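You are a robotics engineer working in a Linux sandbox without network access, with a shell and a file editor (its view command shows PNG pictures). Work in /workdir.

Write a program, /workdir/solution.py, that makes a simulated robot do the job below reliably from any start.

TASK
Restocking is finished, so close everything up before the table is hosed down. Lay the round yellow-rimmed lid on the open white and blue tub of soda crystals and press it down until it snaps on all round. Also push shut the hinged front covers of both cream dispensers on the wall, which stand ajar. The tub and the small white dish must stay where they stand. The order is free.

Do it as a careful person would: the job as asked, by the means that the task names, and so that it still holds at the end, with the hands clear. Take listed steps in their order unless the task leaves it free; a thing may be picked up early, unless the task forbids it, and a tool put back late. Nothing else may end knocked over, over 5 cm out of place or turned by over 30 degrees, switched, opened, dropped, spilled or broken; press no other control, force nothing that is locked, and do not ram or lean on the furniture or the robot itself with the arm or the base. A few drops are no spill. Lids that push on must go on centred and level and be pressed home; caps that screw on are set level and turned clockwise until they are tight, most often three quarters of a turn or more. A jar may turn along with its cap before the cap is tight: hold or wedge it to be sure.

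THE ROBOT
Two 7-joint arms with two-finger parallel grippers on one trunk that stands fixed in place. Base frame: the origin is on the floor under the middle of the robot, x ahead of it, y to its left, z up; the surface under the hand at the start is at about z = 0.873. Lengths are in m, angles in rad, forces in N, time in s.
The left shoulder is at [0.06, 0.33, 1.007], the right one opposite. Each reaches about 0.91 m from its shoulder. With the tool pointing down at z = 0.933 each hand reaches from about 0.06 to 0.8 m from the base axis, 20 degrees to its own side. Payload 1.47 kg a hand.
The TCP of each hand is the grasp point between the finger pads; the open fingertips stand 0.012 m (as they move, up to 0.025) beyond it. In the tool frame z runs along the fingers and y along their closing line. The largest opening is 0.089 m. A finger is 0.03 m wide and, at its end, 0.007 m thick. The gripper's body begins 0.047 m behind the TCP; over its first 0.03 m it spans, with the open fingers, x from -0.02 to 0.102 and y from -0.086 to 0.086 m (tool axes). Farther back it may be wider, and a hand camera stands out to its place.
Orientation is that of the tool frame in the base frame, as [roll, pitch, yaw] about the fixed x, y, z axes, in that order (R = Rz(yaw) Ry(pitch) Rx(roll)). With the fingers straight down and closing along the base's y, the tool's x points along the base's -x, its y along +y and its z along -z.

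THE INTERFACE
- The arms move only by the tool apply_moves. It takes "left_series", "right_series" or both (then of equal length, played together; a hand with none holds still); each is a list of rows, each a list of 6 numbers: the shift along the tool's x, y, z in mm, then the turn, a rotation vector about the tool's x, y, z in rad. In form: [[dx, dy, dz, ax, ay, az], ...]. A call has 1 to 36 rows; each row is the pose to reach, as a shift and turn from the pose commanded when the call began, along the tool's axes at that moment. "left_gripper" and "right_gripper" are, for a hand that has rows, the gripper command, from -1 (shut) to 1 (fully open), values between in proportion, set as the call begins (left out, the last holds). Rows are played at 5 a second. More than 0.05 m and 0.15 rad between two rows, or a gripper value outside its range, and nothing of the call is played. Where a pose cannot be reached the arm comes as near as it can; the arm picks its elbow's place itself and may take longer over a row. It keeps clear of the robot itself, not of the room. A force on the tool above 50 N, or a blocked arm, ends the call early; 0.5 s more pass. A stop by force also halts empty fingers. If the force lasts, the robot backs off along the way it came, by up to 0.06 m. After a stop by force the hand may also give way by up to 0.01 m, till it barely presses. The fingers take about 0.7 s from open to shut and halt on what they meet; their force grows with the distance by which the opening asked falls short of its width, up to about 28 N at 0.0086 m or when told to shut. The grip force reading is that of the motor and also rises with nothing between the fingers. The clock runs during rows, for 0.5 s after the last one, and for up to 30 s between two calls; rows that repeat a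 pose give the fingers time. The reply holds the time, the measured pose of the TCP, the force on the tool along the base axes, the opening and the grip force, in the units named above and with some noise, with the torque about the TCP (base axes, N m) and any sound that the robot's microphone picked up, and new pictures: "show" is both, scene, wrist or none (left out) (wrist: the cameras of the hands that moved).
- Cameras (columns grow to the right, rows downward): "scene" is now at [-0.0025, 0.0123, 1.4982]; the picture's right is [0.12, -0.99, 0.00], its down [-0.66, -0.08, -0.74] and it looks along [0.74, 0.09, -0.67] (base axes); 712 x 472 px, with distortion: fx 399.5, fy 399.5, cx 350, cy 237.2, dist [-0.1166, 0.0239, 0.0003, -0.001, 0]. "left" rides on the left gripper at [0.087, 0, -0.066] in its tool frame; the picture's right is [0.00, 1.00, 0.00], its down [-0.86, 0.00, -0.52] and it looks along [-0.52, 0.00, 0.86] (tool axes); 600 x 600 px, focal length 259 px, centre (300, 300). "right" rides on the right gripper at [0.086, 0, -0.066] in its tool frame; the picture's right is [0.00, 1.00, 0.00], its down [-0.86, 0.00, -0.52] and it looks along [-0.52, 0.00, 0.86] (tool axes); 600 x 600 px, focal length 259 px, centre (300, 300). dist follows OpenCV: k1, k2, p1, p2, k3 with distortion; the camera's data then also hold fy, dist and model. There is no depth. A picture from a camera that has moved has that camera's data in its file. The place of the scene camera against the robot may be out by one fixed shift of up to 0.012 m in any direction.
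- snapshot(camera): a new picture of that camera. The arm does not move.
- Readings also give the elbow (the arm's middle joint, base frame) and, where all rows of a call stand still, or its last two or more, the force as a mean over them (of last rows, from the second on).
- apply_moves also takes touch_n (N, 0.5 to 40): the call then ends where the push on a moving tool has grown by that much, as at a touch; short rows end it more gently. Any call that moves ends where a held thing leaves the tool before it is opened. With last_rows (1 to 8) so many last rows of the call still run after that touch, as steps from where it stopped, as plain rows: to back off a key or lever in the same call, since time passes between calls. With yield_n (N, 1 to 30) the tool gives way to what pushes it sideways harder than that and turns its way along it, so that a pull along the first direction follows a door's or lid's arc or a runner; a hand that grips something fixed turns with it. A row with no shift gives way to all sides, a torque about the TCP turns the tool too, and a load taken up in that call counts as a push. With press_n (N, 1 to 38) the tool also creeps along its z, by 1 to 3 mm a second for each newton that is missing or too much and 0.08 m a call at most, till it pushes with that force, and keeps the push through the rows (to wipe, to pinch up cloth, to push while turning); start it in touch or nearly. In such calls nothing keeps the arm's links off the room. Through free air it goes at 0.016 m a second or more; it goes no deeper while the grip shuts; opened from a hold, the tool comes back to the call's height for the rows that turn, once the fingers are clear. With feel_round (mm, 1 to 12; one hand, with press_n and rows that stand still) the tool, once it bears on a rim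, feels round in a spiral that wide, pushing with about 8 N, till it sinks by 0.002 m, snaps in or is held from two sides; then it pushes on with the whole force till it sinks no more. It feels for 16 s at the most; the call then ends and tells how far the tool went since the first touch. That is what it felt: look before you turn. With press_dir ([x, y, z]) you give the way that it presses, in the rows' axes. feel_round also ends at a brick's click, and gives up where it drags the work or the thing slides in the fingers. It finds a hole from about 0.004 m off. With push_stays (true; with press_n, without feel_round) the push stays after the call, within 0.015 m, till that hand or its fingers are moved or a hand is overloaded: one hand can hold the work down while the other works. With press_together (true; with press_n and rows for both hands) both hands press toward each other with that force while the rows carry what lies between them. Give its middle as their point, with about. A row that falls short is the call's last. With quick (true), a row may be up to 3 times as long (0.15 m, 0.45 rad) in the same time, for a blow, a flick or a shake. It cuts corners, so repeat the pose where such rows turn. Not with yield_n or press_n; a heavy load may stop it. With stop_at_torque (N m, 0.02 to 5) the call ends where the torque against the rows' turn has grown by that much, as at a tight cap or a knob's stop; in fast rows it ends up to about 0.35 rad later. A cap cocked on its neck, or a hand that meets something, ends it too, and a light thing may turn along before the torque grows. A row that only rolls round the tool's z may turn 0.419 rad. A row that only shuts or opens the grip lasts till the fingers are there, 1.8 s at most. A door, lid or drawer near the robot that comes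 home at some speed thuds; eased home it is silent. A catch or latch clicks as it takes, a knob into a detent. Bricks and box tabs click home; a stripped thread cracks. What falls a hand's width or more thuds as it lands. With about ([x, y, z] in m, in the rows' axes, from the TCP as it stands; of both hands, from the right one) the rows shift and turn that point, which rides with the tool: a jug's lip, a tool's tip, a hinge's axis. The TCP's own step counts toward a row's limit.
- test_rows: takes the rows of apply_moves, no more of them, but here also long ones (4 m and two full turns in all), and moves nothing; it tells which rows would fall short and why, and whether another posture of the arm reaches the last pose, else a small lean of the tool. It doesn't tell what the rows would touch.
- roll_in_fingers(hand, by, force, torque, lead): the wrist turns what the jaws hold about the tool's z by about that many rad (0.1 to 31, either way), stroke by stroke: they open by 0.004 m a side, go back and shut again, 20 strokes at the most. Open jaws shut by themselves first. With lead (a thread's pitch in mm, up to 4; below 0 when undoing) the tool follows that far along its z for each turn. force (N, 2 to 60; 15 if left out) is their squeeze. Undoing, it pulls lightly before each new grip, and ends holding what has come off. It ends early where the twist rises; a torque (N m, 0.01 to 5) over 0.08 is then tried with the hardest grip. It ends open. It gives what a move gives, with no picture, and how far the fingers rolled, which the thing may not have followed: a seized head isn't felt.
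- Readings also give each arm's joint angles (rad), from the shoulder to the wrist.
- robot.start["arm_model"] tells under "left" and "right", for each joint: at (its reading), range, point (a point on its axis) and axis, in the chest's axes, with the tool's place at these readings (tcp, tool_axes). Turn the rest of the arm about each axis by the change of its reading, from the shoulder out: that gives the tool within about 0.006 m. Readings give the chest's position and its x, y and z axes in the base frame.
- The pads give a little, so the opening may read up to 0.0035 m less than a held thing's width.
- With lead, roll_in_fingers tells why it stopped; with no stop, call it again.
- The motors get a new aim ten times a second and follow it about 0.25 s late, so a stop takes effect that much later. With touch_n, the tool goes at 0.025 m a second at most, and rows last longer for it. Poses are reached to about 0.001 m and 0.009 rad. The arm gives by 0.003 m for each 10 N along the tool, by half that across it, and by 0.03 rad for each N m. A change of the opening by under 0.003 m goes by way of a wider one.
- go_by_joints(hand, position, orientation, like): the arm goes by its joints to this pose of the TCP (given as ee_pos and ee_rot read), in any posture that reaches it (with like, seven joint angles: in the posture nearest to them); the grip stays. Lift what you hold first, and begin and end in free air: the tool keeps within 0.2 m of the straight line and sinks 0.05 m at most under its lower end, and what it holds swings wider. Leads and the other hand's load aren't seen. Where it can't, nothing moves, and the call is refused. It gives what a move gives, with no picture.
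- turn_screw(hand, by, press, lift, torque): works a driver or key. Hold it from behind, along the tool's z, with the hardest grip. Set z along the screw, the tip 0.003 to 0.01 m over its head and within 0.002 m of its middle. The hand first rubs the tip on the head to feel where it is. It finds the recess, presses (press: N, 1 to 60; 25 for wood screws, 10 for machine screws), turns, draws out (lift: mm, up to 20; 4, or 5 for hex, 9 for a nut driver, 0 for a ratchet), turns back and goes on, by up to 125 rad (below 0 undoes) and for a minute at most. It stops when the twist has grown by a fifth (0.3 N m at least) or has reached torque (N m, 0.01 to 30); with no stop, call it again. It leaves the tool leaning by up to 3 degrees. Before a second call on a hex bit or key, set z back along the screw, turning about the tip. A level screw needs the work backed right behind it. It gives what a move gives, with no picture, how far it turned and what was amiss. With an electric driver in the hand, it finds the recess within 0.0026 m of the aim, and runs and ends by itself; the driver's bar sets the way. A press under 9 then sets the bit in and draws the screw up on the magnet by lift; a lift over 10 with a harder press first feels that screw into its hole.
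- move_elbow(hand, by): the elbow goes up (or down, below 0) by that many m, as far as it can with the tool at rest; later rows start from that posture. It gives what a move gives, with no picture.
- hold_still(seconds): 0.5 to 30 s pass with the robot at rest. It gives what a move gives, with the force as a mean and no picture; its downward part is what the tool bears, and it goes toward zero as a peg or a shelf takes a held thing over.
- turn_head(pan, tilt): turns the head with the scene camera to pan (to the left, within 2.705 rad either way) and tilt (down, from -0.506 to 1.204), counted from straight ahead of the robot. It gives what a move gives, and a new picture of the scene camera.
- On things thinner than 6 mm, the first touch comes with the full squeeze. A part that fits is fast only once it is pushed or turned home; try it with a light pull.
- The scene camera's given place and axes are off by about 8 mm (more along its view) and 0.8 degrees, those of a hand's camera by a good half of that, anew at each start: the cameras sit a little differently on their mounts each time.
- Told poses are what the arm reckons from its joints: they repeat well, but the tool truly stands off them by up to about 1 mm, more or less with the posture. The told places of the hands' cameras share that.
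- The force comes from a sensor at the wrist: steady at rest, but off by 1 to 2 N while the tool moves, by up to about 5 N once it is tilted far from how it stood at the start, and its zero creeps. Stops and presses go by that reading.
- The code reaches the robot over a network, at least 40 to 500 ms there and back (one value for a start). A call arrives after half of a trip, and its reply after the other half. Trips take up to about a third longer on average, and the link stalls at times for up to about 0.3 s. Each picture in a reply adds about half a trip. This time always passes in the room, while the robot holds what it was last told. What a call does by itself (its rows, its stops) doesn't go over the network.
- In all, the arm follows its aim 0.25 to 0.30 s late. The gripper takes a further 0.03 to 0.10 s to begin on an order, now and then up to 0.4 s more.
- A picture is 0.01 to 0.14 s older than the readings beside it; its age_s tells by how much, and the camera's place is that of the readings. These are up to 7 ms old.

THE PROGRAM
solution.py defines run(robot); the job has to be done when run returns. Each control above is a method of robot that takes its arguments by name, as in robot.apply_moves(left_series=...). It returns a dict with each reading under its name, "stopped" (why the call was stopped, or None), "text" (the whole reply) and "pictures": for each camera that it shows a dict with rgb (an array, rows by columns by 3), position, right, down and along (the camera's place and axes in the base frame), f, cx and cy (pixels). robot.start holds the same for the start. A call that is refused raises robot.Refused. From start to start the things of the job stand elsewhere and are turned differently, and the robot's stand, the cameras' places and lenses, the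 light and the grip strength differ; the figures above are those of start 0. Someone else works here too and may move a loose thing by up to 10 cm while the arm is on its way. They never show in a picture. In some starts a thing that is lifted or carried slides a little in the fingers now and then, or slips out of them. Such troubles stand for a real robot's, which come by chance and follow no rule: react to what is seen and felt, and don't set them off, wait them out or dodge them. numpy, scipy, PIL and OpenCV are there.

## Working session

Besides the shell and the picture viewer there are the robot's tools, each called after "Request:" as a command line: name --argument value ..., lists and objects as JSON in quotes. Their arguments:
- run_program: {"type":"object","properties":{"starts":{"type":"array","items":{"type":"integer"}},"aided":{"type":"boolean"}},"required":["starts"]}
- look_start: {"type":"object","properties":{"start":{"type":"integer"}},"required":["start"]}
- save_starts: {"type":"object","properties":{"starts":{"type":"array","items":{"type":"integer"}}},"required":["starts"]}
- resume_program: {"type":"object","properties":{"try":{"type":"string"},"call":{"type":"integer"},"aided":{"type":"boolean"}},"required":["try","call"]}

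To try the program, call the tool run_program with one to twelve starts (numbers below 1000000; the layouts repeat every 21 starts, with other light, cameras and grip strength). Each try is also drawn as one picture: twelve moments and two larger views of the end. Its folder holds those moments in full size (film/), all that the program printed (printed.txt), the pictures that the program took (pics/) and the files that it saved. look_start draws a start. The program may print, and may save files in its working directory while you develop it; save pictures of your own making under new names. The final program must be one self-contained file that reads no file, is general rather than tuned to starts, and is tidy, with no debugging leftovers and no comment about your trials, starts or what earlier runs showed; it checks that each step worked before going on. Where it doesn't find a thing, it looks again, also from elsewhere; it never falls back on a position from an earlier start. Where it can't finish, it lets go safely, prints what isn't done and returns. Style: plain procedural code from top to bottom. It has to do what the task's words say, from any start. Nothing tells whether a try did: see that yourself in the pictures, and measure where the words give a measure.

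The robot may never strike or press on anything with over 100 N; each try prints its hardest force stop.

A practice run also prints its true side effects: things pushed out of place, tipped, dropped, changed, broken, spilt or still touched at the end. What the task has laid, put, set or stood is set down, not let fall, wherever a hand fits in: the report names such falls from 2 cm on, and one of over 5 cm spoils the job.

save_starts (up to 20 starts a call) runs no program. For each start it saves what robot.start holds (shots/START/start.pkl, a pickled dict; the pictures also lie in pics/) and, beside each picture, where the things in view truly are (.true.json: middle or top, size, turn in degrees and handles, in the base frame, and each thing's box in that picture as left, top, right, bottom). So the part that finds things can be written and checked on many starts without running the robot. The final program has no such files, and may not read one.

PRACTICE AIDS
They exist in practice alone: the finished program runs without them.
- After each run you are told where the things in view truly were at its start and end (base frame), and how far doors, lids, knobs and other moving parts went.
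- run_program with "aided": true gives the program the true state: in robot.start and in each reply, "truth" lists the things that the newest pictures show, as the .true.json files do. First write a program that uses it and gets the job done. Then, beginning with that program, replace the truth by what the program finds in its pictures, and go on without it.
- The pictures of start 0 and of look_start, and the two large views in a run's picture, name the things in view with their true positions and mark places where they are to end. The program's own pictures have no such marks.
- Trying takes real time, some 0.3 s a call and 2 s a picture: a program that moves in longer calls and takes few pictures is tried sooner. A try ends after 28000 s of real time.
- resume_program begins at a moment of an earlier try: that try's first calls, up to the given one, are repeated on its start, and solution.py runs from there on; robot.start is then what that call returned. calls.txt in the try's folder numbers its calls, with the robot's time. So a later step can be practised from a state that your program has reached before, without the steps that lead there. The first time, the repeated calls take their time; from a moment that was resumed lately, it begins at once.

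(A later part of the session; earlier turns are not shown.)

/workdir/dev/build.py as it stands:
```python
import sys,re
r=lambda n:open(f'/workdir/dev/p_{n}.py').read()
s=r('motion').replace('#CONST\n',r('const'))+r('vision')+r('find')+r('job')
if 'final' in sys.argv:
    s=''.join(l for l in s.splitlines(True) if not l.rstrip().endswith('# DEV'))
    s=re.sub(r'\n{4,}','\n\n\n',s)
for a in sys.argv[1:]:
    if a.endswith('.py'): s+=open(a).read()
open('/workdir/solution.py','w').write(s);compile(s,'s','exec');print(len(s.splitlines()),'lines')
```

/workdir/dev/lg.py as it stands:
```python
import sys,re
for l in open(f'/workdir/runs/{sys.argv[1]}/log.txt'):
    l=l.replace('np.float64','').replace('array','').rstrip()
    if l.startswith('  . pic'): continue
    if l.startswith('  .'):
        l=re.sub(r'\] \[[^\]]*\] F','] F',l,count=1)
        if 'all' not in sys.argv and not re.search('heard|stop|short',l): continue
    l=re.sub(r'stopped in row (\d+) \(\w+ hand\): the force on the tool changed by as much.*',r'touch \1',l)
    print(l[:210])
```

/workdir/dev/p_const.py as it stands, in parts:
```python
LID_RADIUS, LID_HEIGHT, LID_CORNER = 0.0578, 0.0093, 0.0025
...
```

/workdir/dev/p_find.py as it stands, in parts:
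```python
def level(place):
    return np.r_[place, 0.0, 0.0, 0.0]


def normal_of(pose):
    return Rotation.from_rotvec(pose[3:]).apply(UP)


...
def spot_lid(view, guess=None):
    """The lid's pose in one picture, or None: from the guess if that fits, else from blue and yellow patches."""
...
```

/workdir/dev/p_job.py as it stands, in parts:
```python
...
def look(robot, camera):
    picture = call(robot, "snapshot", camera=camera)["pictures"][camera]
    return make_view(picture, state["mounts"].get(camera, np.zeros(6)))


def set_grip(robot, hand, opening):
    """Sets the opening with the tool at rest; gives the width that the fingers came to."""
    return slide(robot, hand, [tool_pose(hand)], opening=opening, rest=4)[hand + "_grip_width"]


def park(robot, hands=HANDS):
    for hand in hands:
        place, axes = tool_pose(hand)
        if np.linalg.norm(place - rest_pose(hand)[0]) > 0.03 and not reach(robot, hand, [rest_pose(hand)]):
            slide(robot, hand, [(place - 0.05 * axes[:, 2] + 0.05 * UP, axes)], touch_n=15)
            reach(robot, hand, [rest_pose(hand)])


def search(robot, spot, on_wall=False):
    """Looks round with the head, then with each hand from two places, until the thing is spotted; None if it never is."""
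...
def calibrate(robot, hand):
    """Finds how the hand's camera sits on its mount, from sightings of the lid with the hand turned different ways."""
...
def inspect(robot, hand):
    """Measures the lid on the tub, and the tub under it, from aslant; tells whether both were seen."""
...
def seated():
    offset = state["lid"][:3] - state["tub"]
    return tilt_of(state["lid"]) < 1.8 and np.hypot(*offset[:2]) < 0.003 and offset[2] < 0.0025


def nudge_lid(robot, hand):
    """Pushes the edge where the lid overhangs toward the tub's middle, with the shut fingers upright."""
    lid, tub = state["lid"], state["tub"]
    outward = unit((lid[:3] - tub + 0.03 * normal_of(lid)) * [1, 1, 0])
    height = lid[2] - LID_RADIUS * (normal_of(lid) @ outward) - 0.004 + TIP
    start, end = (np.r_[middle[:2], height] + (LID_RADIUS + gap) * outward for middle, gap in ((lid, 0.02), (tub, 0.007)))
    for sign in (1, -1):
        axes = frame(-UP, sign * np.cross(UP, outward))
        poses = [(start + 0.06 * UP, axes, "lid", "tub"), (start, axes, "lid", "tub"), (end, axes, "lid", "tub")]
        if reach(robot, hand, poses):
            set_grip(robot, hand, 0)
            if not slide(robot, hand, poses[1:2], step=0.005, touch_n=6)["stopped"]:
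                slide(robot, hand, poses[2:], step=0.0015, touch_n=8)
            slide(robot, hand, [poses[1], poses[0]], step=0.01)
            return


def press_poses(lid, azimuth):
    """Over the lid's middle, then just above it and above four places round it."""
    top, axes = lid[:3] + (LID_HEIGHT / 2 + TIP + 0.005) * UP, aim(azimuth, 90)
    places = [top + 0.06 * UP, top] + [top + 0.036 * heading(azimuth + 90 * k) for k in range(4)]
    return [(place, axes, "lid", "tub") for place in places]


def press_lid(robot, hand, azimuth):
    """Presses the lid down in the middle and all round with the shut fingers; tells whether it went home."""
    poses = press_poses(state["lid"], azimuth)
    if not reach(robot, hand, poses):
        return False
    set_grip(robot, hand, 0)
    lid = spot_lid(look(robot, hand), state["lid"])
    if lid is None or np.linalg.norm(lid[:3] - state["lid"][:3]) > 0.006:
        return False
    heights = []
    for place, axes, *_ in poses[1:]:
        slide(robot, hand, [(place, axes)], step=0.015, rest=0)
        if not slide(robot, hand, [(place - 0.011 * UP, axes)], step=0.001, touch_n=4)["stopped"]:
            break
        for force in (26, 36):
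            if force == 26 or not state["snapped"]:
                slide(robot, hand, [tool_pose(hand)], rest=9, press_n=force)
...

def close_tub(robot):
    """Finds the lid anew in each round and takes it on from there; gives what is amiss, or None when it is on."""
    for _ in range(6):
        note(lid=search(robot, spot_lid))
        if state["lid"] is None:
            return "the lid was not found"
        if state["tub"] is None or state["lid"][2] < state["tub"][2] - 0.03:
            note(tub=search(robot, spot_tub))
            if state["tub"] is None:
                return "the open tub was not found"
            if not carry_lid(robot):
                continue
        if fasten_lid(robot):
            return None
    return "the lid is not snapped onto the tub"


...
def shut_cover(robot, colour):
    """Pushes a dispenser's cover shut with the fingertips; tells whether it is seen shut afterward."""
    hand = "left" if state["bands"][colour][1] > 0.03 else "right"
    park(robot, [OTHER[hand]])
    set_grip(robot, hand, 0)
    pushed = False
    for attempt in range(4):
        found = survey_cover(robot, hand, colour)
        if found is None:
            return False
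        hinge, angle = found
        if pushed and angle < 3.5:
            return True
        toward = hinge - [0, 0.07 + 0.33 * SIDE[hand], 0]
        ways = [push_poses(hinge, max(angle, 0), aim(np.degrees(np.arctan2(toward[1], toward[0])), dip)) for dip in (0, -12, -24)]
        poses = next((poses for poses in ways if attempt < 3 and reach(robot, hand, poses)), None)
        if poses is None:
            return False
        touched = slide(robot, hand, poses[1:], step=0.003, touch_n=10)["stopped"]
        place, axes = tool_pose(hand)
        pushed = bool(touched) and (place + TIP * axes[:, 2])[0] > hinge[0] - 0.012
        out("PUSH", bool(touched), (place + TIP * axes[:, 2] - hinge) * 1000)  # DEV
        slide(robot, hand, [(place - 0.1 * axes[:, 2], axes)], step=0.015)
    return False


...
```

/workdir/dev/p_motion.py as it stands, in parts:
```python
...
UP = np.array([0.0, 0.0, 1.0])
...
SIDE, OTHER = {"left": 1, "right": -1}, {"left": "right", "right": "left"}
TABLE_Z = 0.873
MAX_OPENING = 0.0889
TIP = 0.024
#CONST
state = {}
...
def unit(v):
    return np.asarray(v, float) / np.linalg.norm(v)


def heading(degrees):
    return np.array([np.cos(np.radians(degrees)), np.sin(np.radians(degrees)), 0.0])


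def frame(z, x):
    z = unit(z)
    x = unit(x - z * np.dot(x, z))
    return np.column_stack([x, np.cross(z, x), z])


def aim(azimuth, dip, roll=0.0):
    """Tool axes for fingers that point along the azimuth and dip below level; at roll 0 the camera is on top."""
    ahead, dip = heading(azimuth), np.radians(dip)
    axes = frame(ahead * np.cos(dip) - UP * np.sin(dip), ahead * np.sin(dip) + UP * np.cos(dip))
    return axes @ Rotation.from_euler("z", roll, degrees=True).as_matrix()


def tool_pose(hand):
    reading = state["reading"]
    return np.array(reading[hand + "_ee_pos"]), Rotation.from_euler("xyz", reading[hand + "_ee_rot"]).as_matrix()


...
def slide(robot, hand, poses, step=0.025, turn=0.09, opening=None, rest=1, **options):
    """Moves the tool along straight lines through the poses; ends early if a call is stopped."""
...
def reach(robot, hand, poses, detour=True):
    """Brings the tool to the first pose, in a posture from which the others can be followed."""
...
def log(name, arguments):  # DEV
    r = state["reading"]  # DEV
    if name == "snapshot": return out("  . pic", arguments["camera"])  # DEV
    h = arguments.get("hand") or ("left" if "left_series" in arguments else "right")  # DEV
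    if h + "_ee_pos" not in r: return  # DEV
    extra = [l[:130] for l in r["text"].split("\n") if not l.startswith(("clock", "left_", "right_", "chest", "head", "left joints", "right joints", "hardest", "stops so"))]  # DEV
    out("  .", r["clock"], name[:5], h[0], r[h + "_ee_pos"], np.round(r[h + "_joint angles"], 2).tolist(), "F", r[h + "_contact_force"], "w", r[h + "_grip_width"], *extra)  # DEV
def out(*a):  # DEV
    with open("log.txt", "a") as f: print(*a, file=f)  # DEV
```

```bash
cd /workdir && for s in 107; do echo == $s; python dev/lg.py 011_start$s all | cut -c1-150 | sed -n '6,120p' | grep -v '^band'; done
```

```text
== 107
lid [ 0.3789  0.214   0.9185  0.0089 -0.0111  0.    ] 1.0 2
  . 16.0 turn_ r [0.2703, -0.4199, 1.22] F [0.0, -0.1, 0.2] w 0.0887
tub [0.5347 0.4343 0.9871] 0.86 5
PLAN ((0.786637962766154), ('right', 90, 90, 90))
  . 19.6 go_by r [0.3789, 0.1746, 1.1084] F [0.4, 0.2, 0.1] w 0.0887
lid [ 0.3693  0.2     0.914  -0.0017  0.003  -0.    ] 1.0 2
  . 24.7 apply r [0.3292, 0.2001, 1.0344] F [0.0, 0.2, 0.0] w 0.0887
lid [ 0.3718  0.2     0.9135  0.0051  0.0029 -0.    ] 1.0 1
  . 27.6 go_by r [0.2879, 0.1303, 0.9951] F [0.6, -1.2, -1.1] w 0.0887
lid [ 0.3717  0.1992  0.914   0.0072  0.0072 -0.    ] 1.0 1
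CAL right [0.3706 0.199  0.9131] [0.6809 0.8816 1.0447 0.7718 1.5713 0.675 ] res [ 0.1827  0.0587 -0.4181 -0.0211  0.0019  0.0812 -0.1617 -0.0607  0.3
  . 31.9 go_by r [0.3706, 0.0894, 1.0409] F [0.7, -0.1, -2.1] w 0.0887
  . 34.2 apply r [0.3704, 0.0898, 1.0402] F [0.7, -0.2, -2.3] w 0.0218
  . 35.4 apply r [0.3704, 0.0898, 1.0402] F [0.7, -0.3, -2.2] w 0.0218
lid [ 0.3704  0.1992  0.9132  0.0016 -0.0021 -0.    ] 0.99 1
  . 38.3 apply r [0.3711, 0.0997, 0.9211] F [0.5, -0.1, -2.1] w 0.0218
lid [ 0.3704  0.1998  0.9132  0.0059  0.0051 -0.    ] 0.83 1
  . 41.0 apply r [0.3698, 0.1319, 0.9208] F [0.6, -0.1, -2.4] w 0.0218
  . 43.0 apply r [0.3702, 0.1317, 0.9221] F [0.3, -0.6, 0.5] w 0.0139
  . 45.1 apply r [0.3708, 0.13, 0.9486] F [0.3, 0.4, -2.7] w 0.0092
  . 47.9 apply r [0.37, 0.1305, 1.0311] F [0.2, 0.6, -2.9] w 0.0092
  . 53.8 apply r [0.5353, 0.369, 1.0448] F [0.3, 0.5, -2.7] w 0.0092
tub [0.5249 0.4198 0.9799] 0.72 6
HELD [0.536  0.4381 1.0314] 10.3 [0.0005 0.0017 0.0704] [ 0.0053 -0.9999  0.0131] [0.74, 0.68, 0.63]
  . 56.0 apply r [0.5244, 0.3573, 1.0384] F [0.1, 0.6, -2.6] w 0.0092
tub [0.525  0.4197 0.9799] 0.75 1
HELD [0.526  0.4257 1.0244] 11.1 [0.0014 0.0025 0.0698] [ 0.0002 -0.9997  0.0261] [0.71, 0.74, 0.59]
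  . 59.5 apply r [0.5238, 0.3561, 1.0019] F [0.2, 0.3, -2.8] w 0.0092
  . 61.1 apply r [0.5233, 0.3518, 1.0019] F [0.6, 1.2, -2.7] w 0.0092
  . 62.6 apply r [0.524, 0.3508, 1.0047] F [0.3, 0.7, -2.7] w 0.0153
  . 65.6 apply r [0.5232, 0.3207, 1.0045] F [0.3, 0.4, -2.6] w 0.0153
  . 67.5 apply r [0.5238, 0.2708, 1.1019] F [0.1, 0.5, -2.8] w 0.0153
RATINGS [0.   0.   0.   0.   0.01 0.  ]
  . 74.9 apply r [0.2688, -0.4188, 1.2198] F [0.0, 0.2, -0.3] w 0.0153
  . 78.1 apply l [0.525, 0.4592, 1.1701] F [0.0, -0.2, -0.1] w 0.0887
lid [ 0.5196  0.4219  0.9806 -0.0521  0.0003  0.    ] 1.0 1
  . 83.1 apply l [0.4791, 0.4219, 1.1007] F [0.0, -0.1, 0.1] w 0.0887
lid [ 0.522   0.4159  0.9803 -0.0484 -0.0064  0.    ] 1.0 1
  . 86.3 apply l [0.4391, 0.4846, 1.062] F [0.0, 0.3, 0.5] w 0.0887
lid [ 0.5232  0.4152  0.9831 -0.0504 -0.0101  0.    ] 1.0 1
  . 88.7 go_by l [0.3955, 0.4147, 1.0721] F [0.2, 0.2, 0.1] w 0.0887
lid [ 0.5238  0.4159  0.9797 -0.0507 -0.0053 -0.    ] 1.0 1
CAL left [0.5238 0.42   0.9824] [-3.7971 -0.3582 -2.6679  0.5888 -1.1935 -0.5075] res [ 0.1007 -0.034  -0.2536  0.0281  0.0258  0.0717 -0.132   0.0432
  . 92.7 apply l [0.4502, 0.5445, 1.0604] F [-0.7, 0.2, 0.9] w 0.0887
lid [ 0.5238  0.4198  0.9825 -0.0483 -0.0147  0.    ] 1.0 1
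INSPECT [-0.3838  0.4843  2.575 ] 2.9 [0.5242 0.4193 0.9799] 0.9
  . 95.8 go_by l [0.2699, 0.4196, 1.2196] F [0.3, 0.0, -0.2] w 0.0887
  . 98.3 go_by l [0.4937, 0.4913, 1.0598] F [-0.5, 0.0, 0.0] w 0.0887
  . 100.7 apply l [0.4934, 0.4916, 1.0597] F [0.1, -0.1, 0.3] w 0.0
  . 104.2 apply l [0.4932, 0.4913, 0.9997] F [0.4, 0.2, 0.1] w 0.0
  . 107.2 apply l [0.4993, 0.4785, 0.9995] F [0.0, 0.2, -0.2] w 0.0
  . 109.8 apply l [0.4929, 0.4914, 1.0597] F [0.2, -0.1, -0.1] w 0.0
  . 112.3 go_by l [0.2694, 0.42, 1.2201] F [0.1, 0.0, -0.2] w 0.0
  . 117.4 apply l [0.449, 0.5442, 1.0594] F [-0.2, 0.0, 1.1] w 0.0
lid [ 0.5272  0.4116  0.9797  0.0007 -0.0086  0.    ] 0.94 1
INSPECT [-0.0166 -0.7913 -0.1913] 0.5 [0.5272 0.4124 0.9799] 0.9
  . 120.2 go_by l [0.2696, 0.42, 1.2205] F [0.0, -0.3, -0.1] w 0.0
  . 123.7 apply l [0.5276, 0.4113, 1.073] F [-0.1, -0.1, -0.3] w 0.0
  . 125.4 apply l [0.5273, 0.4113, 1.0732] F [0.3, -0.2, 0.0] w 0.0
lid [ 0.5272  0.4116  0.9801 -0.0003 -0.0006  0.    ] 0.94 1
  . 127.5 apply l [0.5276, 0.4121, 1.0134] F [-0.2, -0.2, 0.1] w 0.0
  . 130.1 apply l [0.5275, 0.4116, 1.0094] F [-0.1, -0.1, 0.7] w 0.0 touch 9
  . 132.8 apply l [0.5281, 0.4117, 1.0076] F [-9.2, -1.4, 25.9] w 0.0 heard: snap
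  . 134.6 apply l [0.5277, 0.4115, 1.011] F [-0.3, -0.1, -0.3] w 0.0
  . 135.9 apply l [0.5532, 0.3862, 1.0142] F [0.1, -0.1, -0.1] w 0.0
  . 138.7 apply l [0.5527, 0.3864, 1.0081] F [0.0, 0.1, 0.6] w 0.0 touch 10
  . 141.4 apply l [0.5537, 0.3858, 1.0078] F [-7.4, -1.1, 25.6] w 0.0
  . 143.2 apply l [0.5527, 0.3871, 1.0094] F [0.1, -0.1, -0.1] w 0.0
  . 144.7 apply l [0.5528, 0.437, 1.0139] F [0.3, -0.4, -0.5] w 0.0
  . 147.4 apply l [0.553, 0.4371, 1.0083] F [0.0, -0.1, 0.6] w 0.0 touch 10
  . 150.1 apply l [0.5548, 0.4384, 1.0079] F [-5.6, -0.3, 26.0] w 0.0
  . 151.9 apply l [0.5531, 0.4367, 1.0082] F [-0.1, -0.3, 0.2] w 0.0
  . 153.4 apply l [0.5015, 0.4375, 1.0135] F [-0.1, -0.1, -0.4] w 0.0
  . 156.2 apply l [0.5016, 0.4373, 1.0084] F [-0.1, -0.3, 0.6] w 0.0 touch 10
  . 159.0 apply l [0.5025, 0.4378, 1.0077] F [-9.6, -1.7, 25.5] w 0.0
  . 160.7 apply l [0.5022, 0.437, 1.01] F [0.2, -0.1, -0.3] w 0.0
  . 162.3 apply l [0.5017, 0.387, 1.0137] F [0.2, -0.4, 0.0] w 0.0
  . 165.1 apply l [0.5016, 0.3861, 1.0082] F [0.2, 0.1, 0.7] w 0.0 touch 10
  . 167.8 apply l [0.5025, 0.3859, 1.0074] F [-8.8, -1.5, 25.9] w 0.0
  . 169.6 apply l [0.5013, 0.3865, 1.01] F [0.0, -0.3, -0.4] w 0.0
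  . 171.1 apply l [0.5013, 0.3862, 1.0607] F [0.2, -0.3, -0.3] w 0.0
PRESS [1.0076 1.0078 1.0079 1.0077 1.0074] True
  . 173.7 go_by l [0.2709, 0.4203, 1.2192] F [0.7, -0.2, -0.4] w 0.0
  . 179.6 apply l [0.4506, 0.5349, 1.0577] F [-0.2, 0.1, 0.7] w 0.0
lid [ 0.5301  0.4122  0.9786  0.0008 -0.0087  0.    ] 0.94 1
INSPECT [-0.136  -0.4195 -1.2776] 0.5 [0.5302 0.4126 0.9799] 0.89
  . 181.7 apply l [0.4506, 0.5348, 1.0577] F [-0.4, -0.1, 0.8] w 0.0
  . 187.2 apply l [0.6568, 0.4883, 1.2766] F [0.0, 0.7, 1.4] w 0.0
  . 189.1 apply l [0.6945, 0.508, 1.2489] F [-0.3, 0.7, 1.1] w 0.0
cover [0.8543 0.4999 1.2498] 36.1 0.83 [(45, 0.79), (41, 0.69), (45, 0.79), (36, 0.83)]
  . 191.5 go_by l [0.7488, 0.4697, 1.25] F [-0.2, 0.3, 0.9] w 0.0
  . 199.6 apply l [0.8338, 0.4277, 1.2498] F [-1.2, 0.6, 0.6] w 0.0 heard: thud touch 36
PUSH True [  3.3113 -69.3835   0.0182]
  . 202.0 apply l [0.7348, 0.416, 1.249] F [-0.3, 0.3, 0.8] w 0.0
  . 203.6 go_by l [0.6905, 0.5023, 1.2492] F [-0.3, 0.8, 1.0] w 0.0
cover [0.8628 0.4985 1.2496] 3.6 0.82 [(5, 0.73), (4, 0.82), (1, 0.81), (12, 0.6)]
  . 206.2 apply l [0.7841, 0.429, 1.2494] F [-0.5, 0.8, 0.7] w 0.0
  . 210.8 apply l [0.8335, 0.4265, 1.2495] F [-1.6, 0.9, 0.9] w 0.0 touch 20
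PUSH True [ -5.4321 -69.2703  -0.0963]
  . 213.2 apply l [0.7351, 0.4152, 1.2495] F [0.0, 0.8, 0.8] w 0.0
  . 214.8 go_by l [0.6934, 0.4962, 1.2489] F [-0.4, 1.0, 0.9] w 0.0
cover [0.8585 0.4959 1.2497] 0.0 0.85 [(2, 0.81), (0, 0.85), (4, 0.77), (6, 0.74)]
  . 217.1 apply l [0.6932, 0.4964, 1.2493] F [-0.3, 1.0, 1.2] w 0.0
  . 220.8 go_by l [0.6927, 0.39, 1.2512] F [-0.5, 0.7, 1.5] w 0.0
cover [0.8616 0.3822 1.2499] 49.0 0.82 [(49, 0.8), (44, 0.68), (49, 0.82), (42, 0.56)]
  . 224.7 go_by l [0.7521, 0.3743, 1.2502] F [-0.3, 0.9, 0.9] w 0.0
  . 232.7 apply l [0.8291, 0.3138, 1.2497] F [-0.4, 0.5, 1.1] w 0.0
  . 234.3 apply l [0.8337, 0.3139, 1.2502] F [-1.4, 0.9, 0.8] w 0.0 heard: thud touch 4
PUSH True [ -3.9303 -68.8348   0.3169]
  . 236.6 apply l [0.7342, 0.3166, 1.25] F [-0.2, 0.7, 0.9] w 0.0
```

```bash
cd /workdir && for s in 105 108 109 110 111; do echo == $s; python dev/lg.py 011_start$s | grep -E '^(PLAN|INSPECT|PRESS|PUSH|RATINGS|cover|tub|refused)|snap' | cut -c1-110; done
```

```text
== 105
tub [0.5643 0.3204 0.9868] 0.81 5
PLAN ((0.8085276229017567), ('right', 90, 90, 90))
tub [0.5711 0.3193 0.9806] 0.75 6
tub [0.5712 0.3192 0.9809] 0.67 1
RATINGS [0.   0.   0.   0.   0.02 0.  ]
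INSPECT [ 0.3808 -1.5552 -1.8537] 0.8 [0.5719 0.3216 0.9809] 0.73
  . 102.0 apply l [0.573, 0.3199, 1.0083] F [-5.8, 3.5, 23.9] w 0.0 heard: snap
PRESS [1.0083 1.0081 1.0082 1.0081 1.0081] True
INSPECT [ 0.2678 -1.567  -2.473 ] 0.8 [0.573  0.3209 0.9809] 0.79
cover [0.8629 0.4415 1.2508] 48.5 0.7 [(45, 0.54), (48, 0.69), (48, 0.7), (42, 0.5)]
PUSH True [ -5.3046 -69.1418   0.0834]
cover [0.8607 0.4455 1.25  ] 0.6 0.86 [(1, 0.86), (1, 0.83), (4, 0.74), (7, 0.67)]
cover [0.8568 0.3388 1.2511] 37.5 0.79 [(47, 0.71), (45, 0.67), (38, 0.79), (35, 0.72)]
PUSH True [  0.7546 -70.8557   0.6537]
cover [0.8606 0.3349 1.2507] -0.6 0.91 [(-1, 0.91), (1, 0.88), (4, 0.73), (8, 0.67)]
== 108
tub [0.539  0.4097 0.9588] 0.73 5
PLAN ((0.38386898847217565), ('right', 120, 105, 90))
tub [0.5107 0.409  0.9795] 0.78 6
tub [0.5108 0.4091 0.9798] 0.82 1
RATINGS [0.   0.   0.   0.   0.   0.01]
INSPECT [ 0.4719 -0.7418  0.1447] 0.6 [0.5111 0.4098 0.9798] 0.89
  . 117.9 apply l [0.5126, 0.4093, 1.0079] F [-7.9, -0.2, 26.0] w 0.0 heard: snap
PRESS [1.0079 1.008  1.008  1.0079 1.0079] True
INSPECT [ 0.1173 -0.6811 -1.0925] 0.6 [0.5131 0.4097 0.9798] 0.9
cover [0.8592 0.4948 1.2512] 43.9 0.78 [(44, 0.78), (34, 0.72), (44, 0.71), (48, 0.64)]
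PUSH True [ -1.5425 -69.537   -0.6975]
cover [0.8585 0.4957 1.251 ] -0.8 0.87 [(-1, 0.87), (1, 0.84), (10, 0.74), (4, 0.68)]
cover [0.8631 0.3831 1.2507] 47.7 0.71 [(48, 0.71), (45, 0.65), (49, 0.68), (41, 0.69)]
PUSH True [ -5.6095 -69.228    0.2644]
cover [0.8595 0.3857 1.251 ] 0.2 0.82 [(0, 0.82), (2, 0.81), (6, 0.77), (10, 0.76)]
== 109
tub [0.3317 0.4415 0.9873] 0.86 5
PLAN ((0.7791076483384146), ('right', 90, 90, 90))
tub [0.3293 0.4466 0.9797] 0.83 1
tub [0.3291 0.4466 0.9795] 0.79 1
RATINGS [0.   0.   0.   0.   0.03 0.  ]
INSPECT [ 0.1025 -0.9549  0.1568] 0.6 [0.3292 0.4457 0.9795] 0.63
  . 103.4 apply l [0.33, 0.445, 1.0074] F [-9.3, -3.3, 27.0] w 0.0 heard: snap
PRESS [1.0074 1.0074 1.0075 1.0074 1.0075] True
INSPECT [ 0.1513 -0.8063 -1.1064] 0.6 [0.3311 0.4469 0.9795] 0.65
cover [0.859  0.4449 1.2502] 44.0 0.83 [(44, 0.83), (41, 0.68), (35, 0.81), (34, 0.8)]
PUSH True [ -1.3938 -69.6368   0.4213]
cover [0.8587 0.4463 1.2494] 0.1 0.83 [(0, 0.83), (1, 0.82), (2, 0.83), (6, 0.68)]
cover [0.8613 0.333  1.2498] 48.1 0.79 [(41, 0.62), (44, 0.72), (48, 0.79), (46, 0.76)]
PUSH True [ -3.9796 -68.9475   1.1275]
cover [0.8581 0.3363 1.2492] -1.7 0.88 [(-2, 0.88), (1, 0.87), (7, 0.71), (9, 0.69)]
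== 110
tub [ 0.4125 -0.037   0.968 ] 0.61 5
PLAN ((0.44318512142800165), ('right', 90, 90, 90))
tub [ 0.4066 -0.0443  0.9799] 0.62 6
tub [ 0.4069 -0.0439  0.9798] 0.71 1
RATINGS [1.   1.   1.   0.   0.04 0.01]
INSPECT [-0.2284 -1.2285  1.1284] 0.5 [ 0.4072 -0.0446  0.9798] 0.62
  . 88.3 apply r [0.4079, -0.0451, 1.0078] F [-5.5, -4.8, 24.7] w 0.0 heard: snap
PRESS [1.0078 1.0081 1.0079 1.0077 1.0082] True
INSPECT [-0.5392 -1.1008  0.002 ] 0.4 [ 0.4097 -0.0426  0.9798] 0.63
cover [ 0.8577 -0.0511  1.2509] 37.8 0.8 [(44, 0.79), (38, 0.8), (38, 0.8), (44, 0.78)]
PUSH True [ -1.1133 -69.3063   0.0755]
cover [ 0.861  -0.0545  1.2509] 1.0 0.88 [(2, 0.87), (1, 0.88), (3, 0.87), (9, 0.81)]
cover [ 0.8626 -0.1676  1.251 ] 48.0 0.79 [(48, 0.73), (48, 0.79), (42, 0.72), (41, 0.72)]
PUSH True [ -5.5758 -68.0212   1.0454]
cover [ 0.8598 -0.1646  1.251 ] -0.3 0.86 [(0, 0.86), (2, 0.83), (7, 0.75), (9, 0.76)]
== 111
tub [0.4174 0.3804 0.9745] 0.75 5
PLAN ((0.6340229822331688), ('right', 90, 90, 90))
tub [0.4192 0.3792 0.9809] 0.78 1
tub [0.4191 0.3793 0.9805] 0.8 1
RATINGS [0.   0.   0.   0.   0.02 0.  ]
INSPECT [-0.0901 -1.286  -1.1006] 0.2 [0.4193 0.38   0.9805] 0.66
  . 106.5 apply l [0.4203, 0.3793, 1.009] F [-7.7, -0.8, 25.9] w 0.0 heard: snap
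PRESS [1.009  1.0092 1.0091 1.009  1.0089] True
INSPECT [ 0.0777 -1.1275 -2.4131] 0.2 [0.4222 0.3801 0.9805] 0.65
cover [0.8563 0.4488 1.2517] 37.0 0.77 [(40, 0.63), (48, 0.71), (44, 0.76), (37, 0.77)]
PUSH True [  1.5437 -69.8408  -0.7343]
cover [0.8605 0.4449 1.2513] 0.6 0.88 [(1, 0.88), (2, 0.87), (5, 0.71), (13, 0.73)]
cover [0.8631 0.3307 1.2512] 49.0 0.87 [(49, 0.87), (47, 0.72), (43, 0.7), (44, 0.64)]
PUSH True [ -5.4897 -67.8448   0.124 ]
cover [0.8625 0.3341 1.2507] 1.2 0.91 [(0, 0.88), (1, 0.91), (4, 0.8), (9, 0.71)]
```

```bash
cd /workdir && python - <<'EOF'
s=open('/workdir/dev/p_job.py').read()
a=s.index("def nudge_lid");b=s.index("def close_tub")
s=s[:a]+'''def nudge_lid(robot, hand):
    """Pushes the edge where the lid overhangs toward the tub's middle, with the side of the shut, upright fingers."""
    lid, tub = state["lid"], state["tub"]
    outward = unit((lid[:3] - tub + 0.03 * normal_of(lid)) * [1, 1, 0])
    height = lid[2] - LID_RADIUS * (normal_of(lid) @ outward) - 0.003 + TIP
    start, end = (np.r_[middle[:2], height] + (LID_RADIUS + FINGER_WIDTH / 2 + gap) * outward
                  for middle, gap in ((lid, 0.008), (tub, 0)))
    for sign in sorted((1, -1), key=lambda sign: -sign * outward @ tool_pose(hand)[1][:, 0]):
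        poses = [(place, frame(-UP, sign * outward), "lid", "tub") for place in (start + 0.06 * UP, start, end)]
        if reach(robot, hand, poses):
            set_grip(robot, hand, 0)
            if not slide(robot, hand, poses[1:2], step=0.005, touch_n=6)["stopped"]:
                slide(robot, hand, poses[2:], step=0.0015, touch_n=8)
            slide(robot, hand, [poses[1], poses[0]], step=0.01)
            return


def press_lid(robot, hand, force, round_about):
    """Presses the lid's middle, and if asked four places round it, with the shut fingers; tells whether it lay evenly deep."""
    top = state["lid"][:3] + (LID_HEIGHT / 2 + TIP + 0.005) * UP
    places = [top] + [top + 0.036 * heading(90 * k) for k in range(4 * round_about)]
    ways = [aim(-SIDE[hand] * azimuth, 90) for azimuth in (0, 45, 90)]
    axes = next((axes for axes in ways if reach(robot, hand, [(p, axes, "lid", "tub") for p in [top + 0.06 * UP] + places])), None)
    if axes is None:
        return False
    set_grip(robot, hand, 0)
    lid = spot_lid(look(robot, hand), state["lid"])
    if lid is None or np.linalg.norm(lid[:3] - state["lid"][:3]) > 0.006:
        return False
    heights = []
    for place in places:
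        slide(robot, hand, [(place, axes)], step=0.015, rest=0)
        if not slide(robot, hand, [(place - 0.012 * UP, axes)], step=0.001, touch_n=4)["stopped"]:
            break
        slide(robot, hand, [tool_pose(hand)], rest=9, press_n=force)
        heights.append(tool_pose(hand)[0][2])
        slide(robot, hand, [(tool_pose(hand)[0] + (0.012 + 0.0004 * force) * UP, axes)], step=0.005, rest=0)
    slide(robot, hand, [(tool_pose(hand)[0] + 0.05 * UP, axes)])
    out("PRESS", force, np.array(heights), state["snapped"])  # DEV
    return len(heights) == len(places) and np.ptp(heights) < 0.0015


def fasten_lid(robot):
    """Settles the lid that lies on the tub and presses it home; tells whether it snapped on and sits level."""
    hand = "left" if state["lid"][1] > 0.1 else "right"
    park(robot, [OTHER[hand]])
    if not ((hand in state["mounts"] or calibrate(robot, hand)) and inspect(robot, hand)):
        return False
    for attempt in range(4):
        if seated():
            break
        if attempt % 2 == 0 and np.hypot(*(state["lid"][:2] - state["tub"][:2])) < 0.0025:
            press_lid(robot, hand, 7, False)
        else:
            nudge_lid(robot, hand)
        if not inspect(robot, hand):
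            return False
    for force in (26, 36):
        if not seated():
            return False
        even = press_lid(robot, hand, force, True)
        if not inspect(robot, hand):
            return False
        if even and state["snapped"] and seated():
            return True
    return False


'''+s[b:]
s=s.replace("for dip in (0, -12, -24)]","for dip in (2, -12, -24)]")
open('/workdir/dev/p_job.py','w').write(s)
s=open('/workdir/dev/p_motion.py').read()
s=s.replace("MAX_OPENING = 0.0889\nTIP = 0.024\n","MAX_OPENING, FINGER_WIDTH, TIP = 0.0889, 0.03, 0.024\n")
open('/workdir/dev/p_motion.py','w').write(s)
EOF
cat > dev/sm.py <<'EOF'
import sys,re,glob
for d in sorted(glob.glob(f'/workdir/runs/{sys.argv[1]}_*')):
    L=open(d+'/log.txt').read().replace('np.float64','').split('\n');o=[]
    for l in L:
        n=lambda:[float(x) for x in re.findall(r'-?\d+\.\d*(?:e-?\d+)?',l)]
        if l.startswith('PLAN'):o.append('plan%.1f%s'%(n()[0] if n() else 0,re.sub(r"[' ]",'',l[l.rfind("('"):])))
        if l.startswith('CAL'):o.append('cal%s%.1f'%(l[4],max(map(abs,n()[9:]))))
        if l.startswith('HELD'):v=n();o.append('held(%.0f,%.0f,%.0f|%.2f)'%(v[4]*1e3,v[5]*1e3,v[6]*1e3,max(v[-3:])))
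        if l.startswith('INSPECT'):v=n();o.append('insp(%.1f,%.1f,%.1f,t%.1f|%.2f)'%(*v[:4],v[-1]))
        if l.startswith('PRESS'):o.append('press'+l.split()[1]+l.split()[-1][0])
        if l.startswith('cover'):v=n();o.append('cov%.0f|%.2f'%(v[3],v[4]))
        if l.startswith('tub') and (not n() or n()[-1]<.58):o.append('TUB'+l[-7:])
        if l.startswith('lid') and (not n() or n()[-1]<.74):o.append('LID'+l[-7:])
        if l.startswith('refused'):o.append(l[:80])
        if 'stopped' in l and 'changed by as much' not in l:o.append('STOP '+l[l.index('stopped'):][:90])
        if 'short' in l:o.append('SHORT')
        if 'heard' in l:o.append('!'+re.search(r'heard: (\w+)',l)[1])
    print(d.split('start')[-1],*o)
EOF
python dev/sm.py 011; python dev/build.py
```

```text
105 plan0.8(right,90,90,90)) calr0.4 held(-0,-0,71|0.89) held(0,-0,71|0.84) call0.5 insp(0.4,-1.6,-1.9,t0.8|0.73) !snap press[1.0083T insp(0.3,-1.6,-2.5,t0.8|0.79) cov48|0.70 !thud cov1|0.86 cov38|0.79 !thud cov-1|0.91
107 plan0.8(right,90,90,90)) calr0.4 held(0,2,70|0.74) held(1,2,70|0.74) call0.3 insp(-0.4,0.5,2.6,t2.9|0.90) insp(-0.0,-0.8,-0.2,t0.5|0.90) !snap press[1.0076T insp(-0.1,-0.4,-1.3,t0.5|0.89) cov36|0.83 !thud cov4|0.82 cov0|0.85 cov49|0.82 !thud cov0|0.89
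108 plan0.4(right,120,105,90)) calr0.3 held(0,1,72|0.70) held(1,1,72|0.62) call0.2 insp(0.5,-0.7,0.1,t0.6|0.89) !snap press[1.0079T insp(0.1,-0.7,-1.1,t0.6|0.90) cov44|0.78 !thud cov-1|0.87 cov48|0.71 !thud cov0|0.82
109 plan0.8(right,90,90,90)) calr0.3 held(1,2,71|0.89) held(1,2,71|0.82) call0.3 insp(0.1,-1.0,0.2,t0.6|0.63) !snap press[1.0074T insp(0.2,-0.8,-1.1,t0.6|0.65) cov44|0.83 !thud cov0|0.83 cov48|0.79 !thud cov-2|0.88
110 plan0.4(right,90,90,90)) calr0.3 held(-0,1,72|0.68) held(-0,1,73|0.70) insp(-0.2,-1.2,1.1,t0.5|0.62) !snap press[1.0078T insp(-0.5,-1.1,0.0,t0.4|0.63) cov38|0.80 !thud cov1|0.88 cov48|0.79 !thud cov-0|0.86
111 plan0.6(right,90,90,90)) calr0.2 held(-0,-0,71|0.74) held(-0,0,71|0.70) call0.4 insp(-0.1,-1.3,-1.1,t0.2|0.66) !snap press[1.009T insp(0.1,-1.1,-2.4,t0.2|0.65) cov37|0.77 !thud cov1|0.88 cov49|0.87 !thud cov1|0.91
938 lines
```

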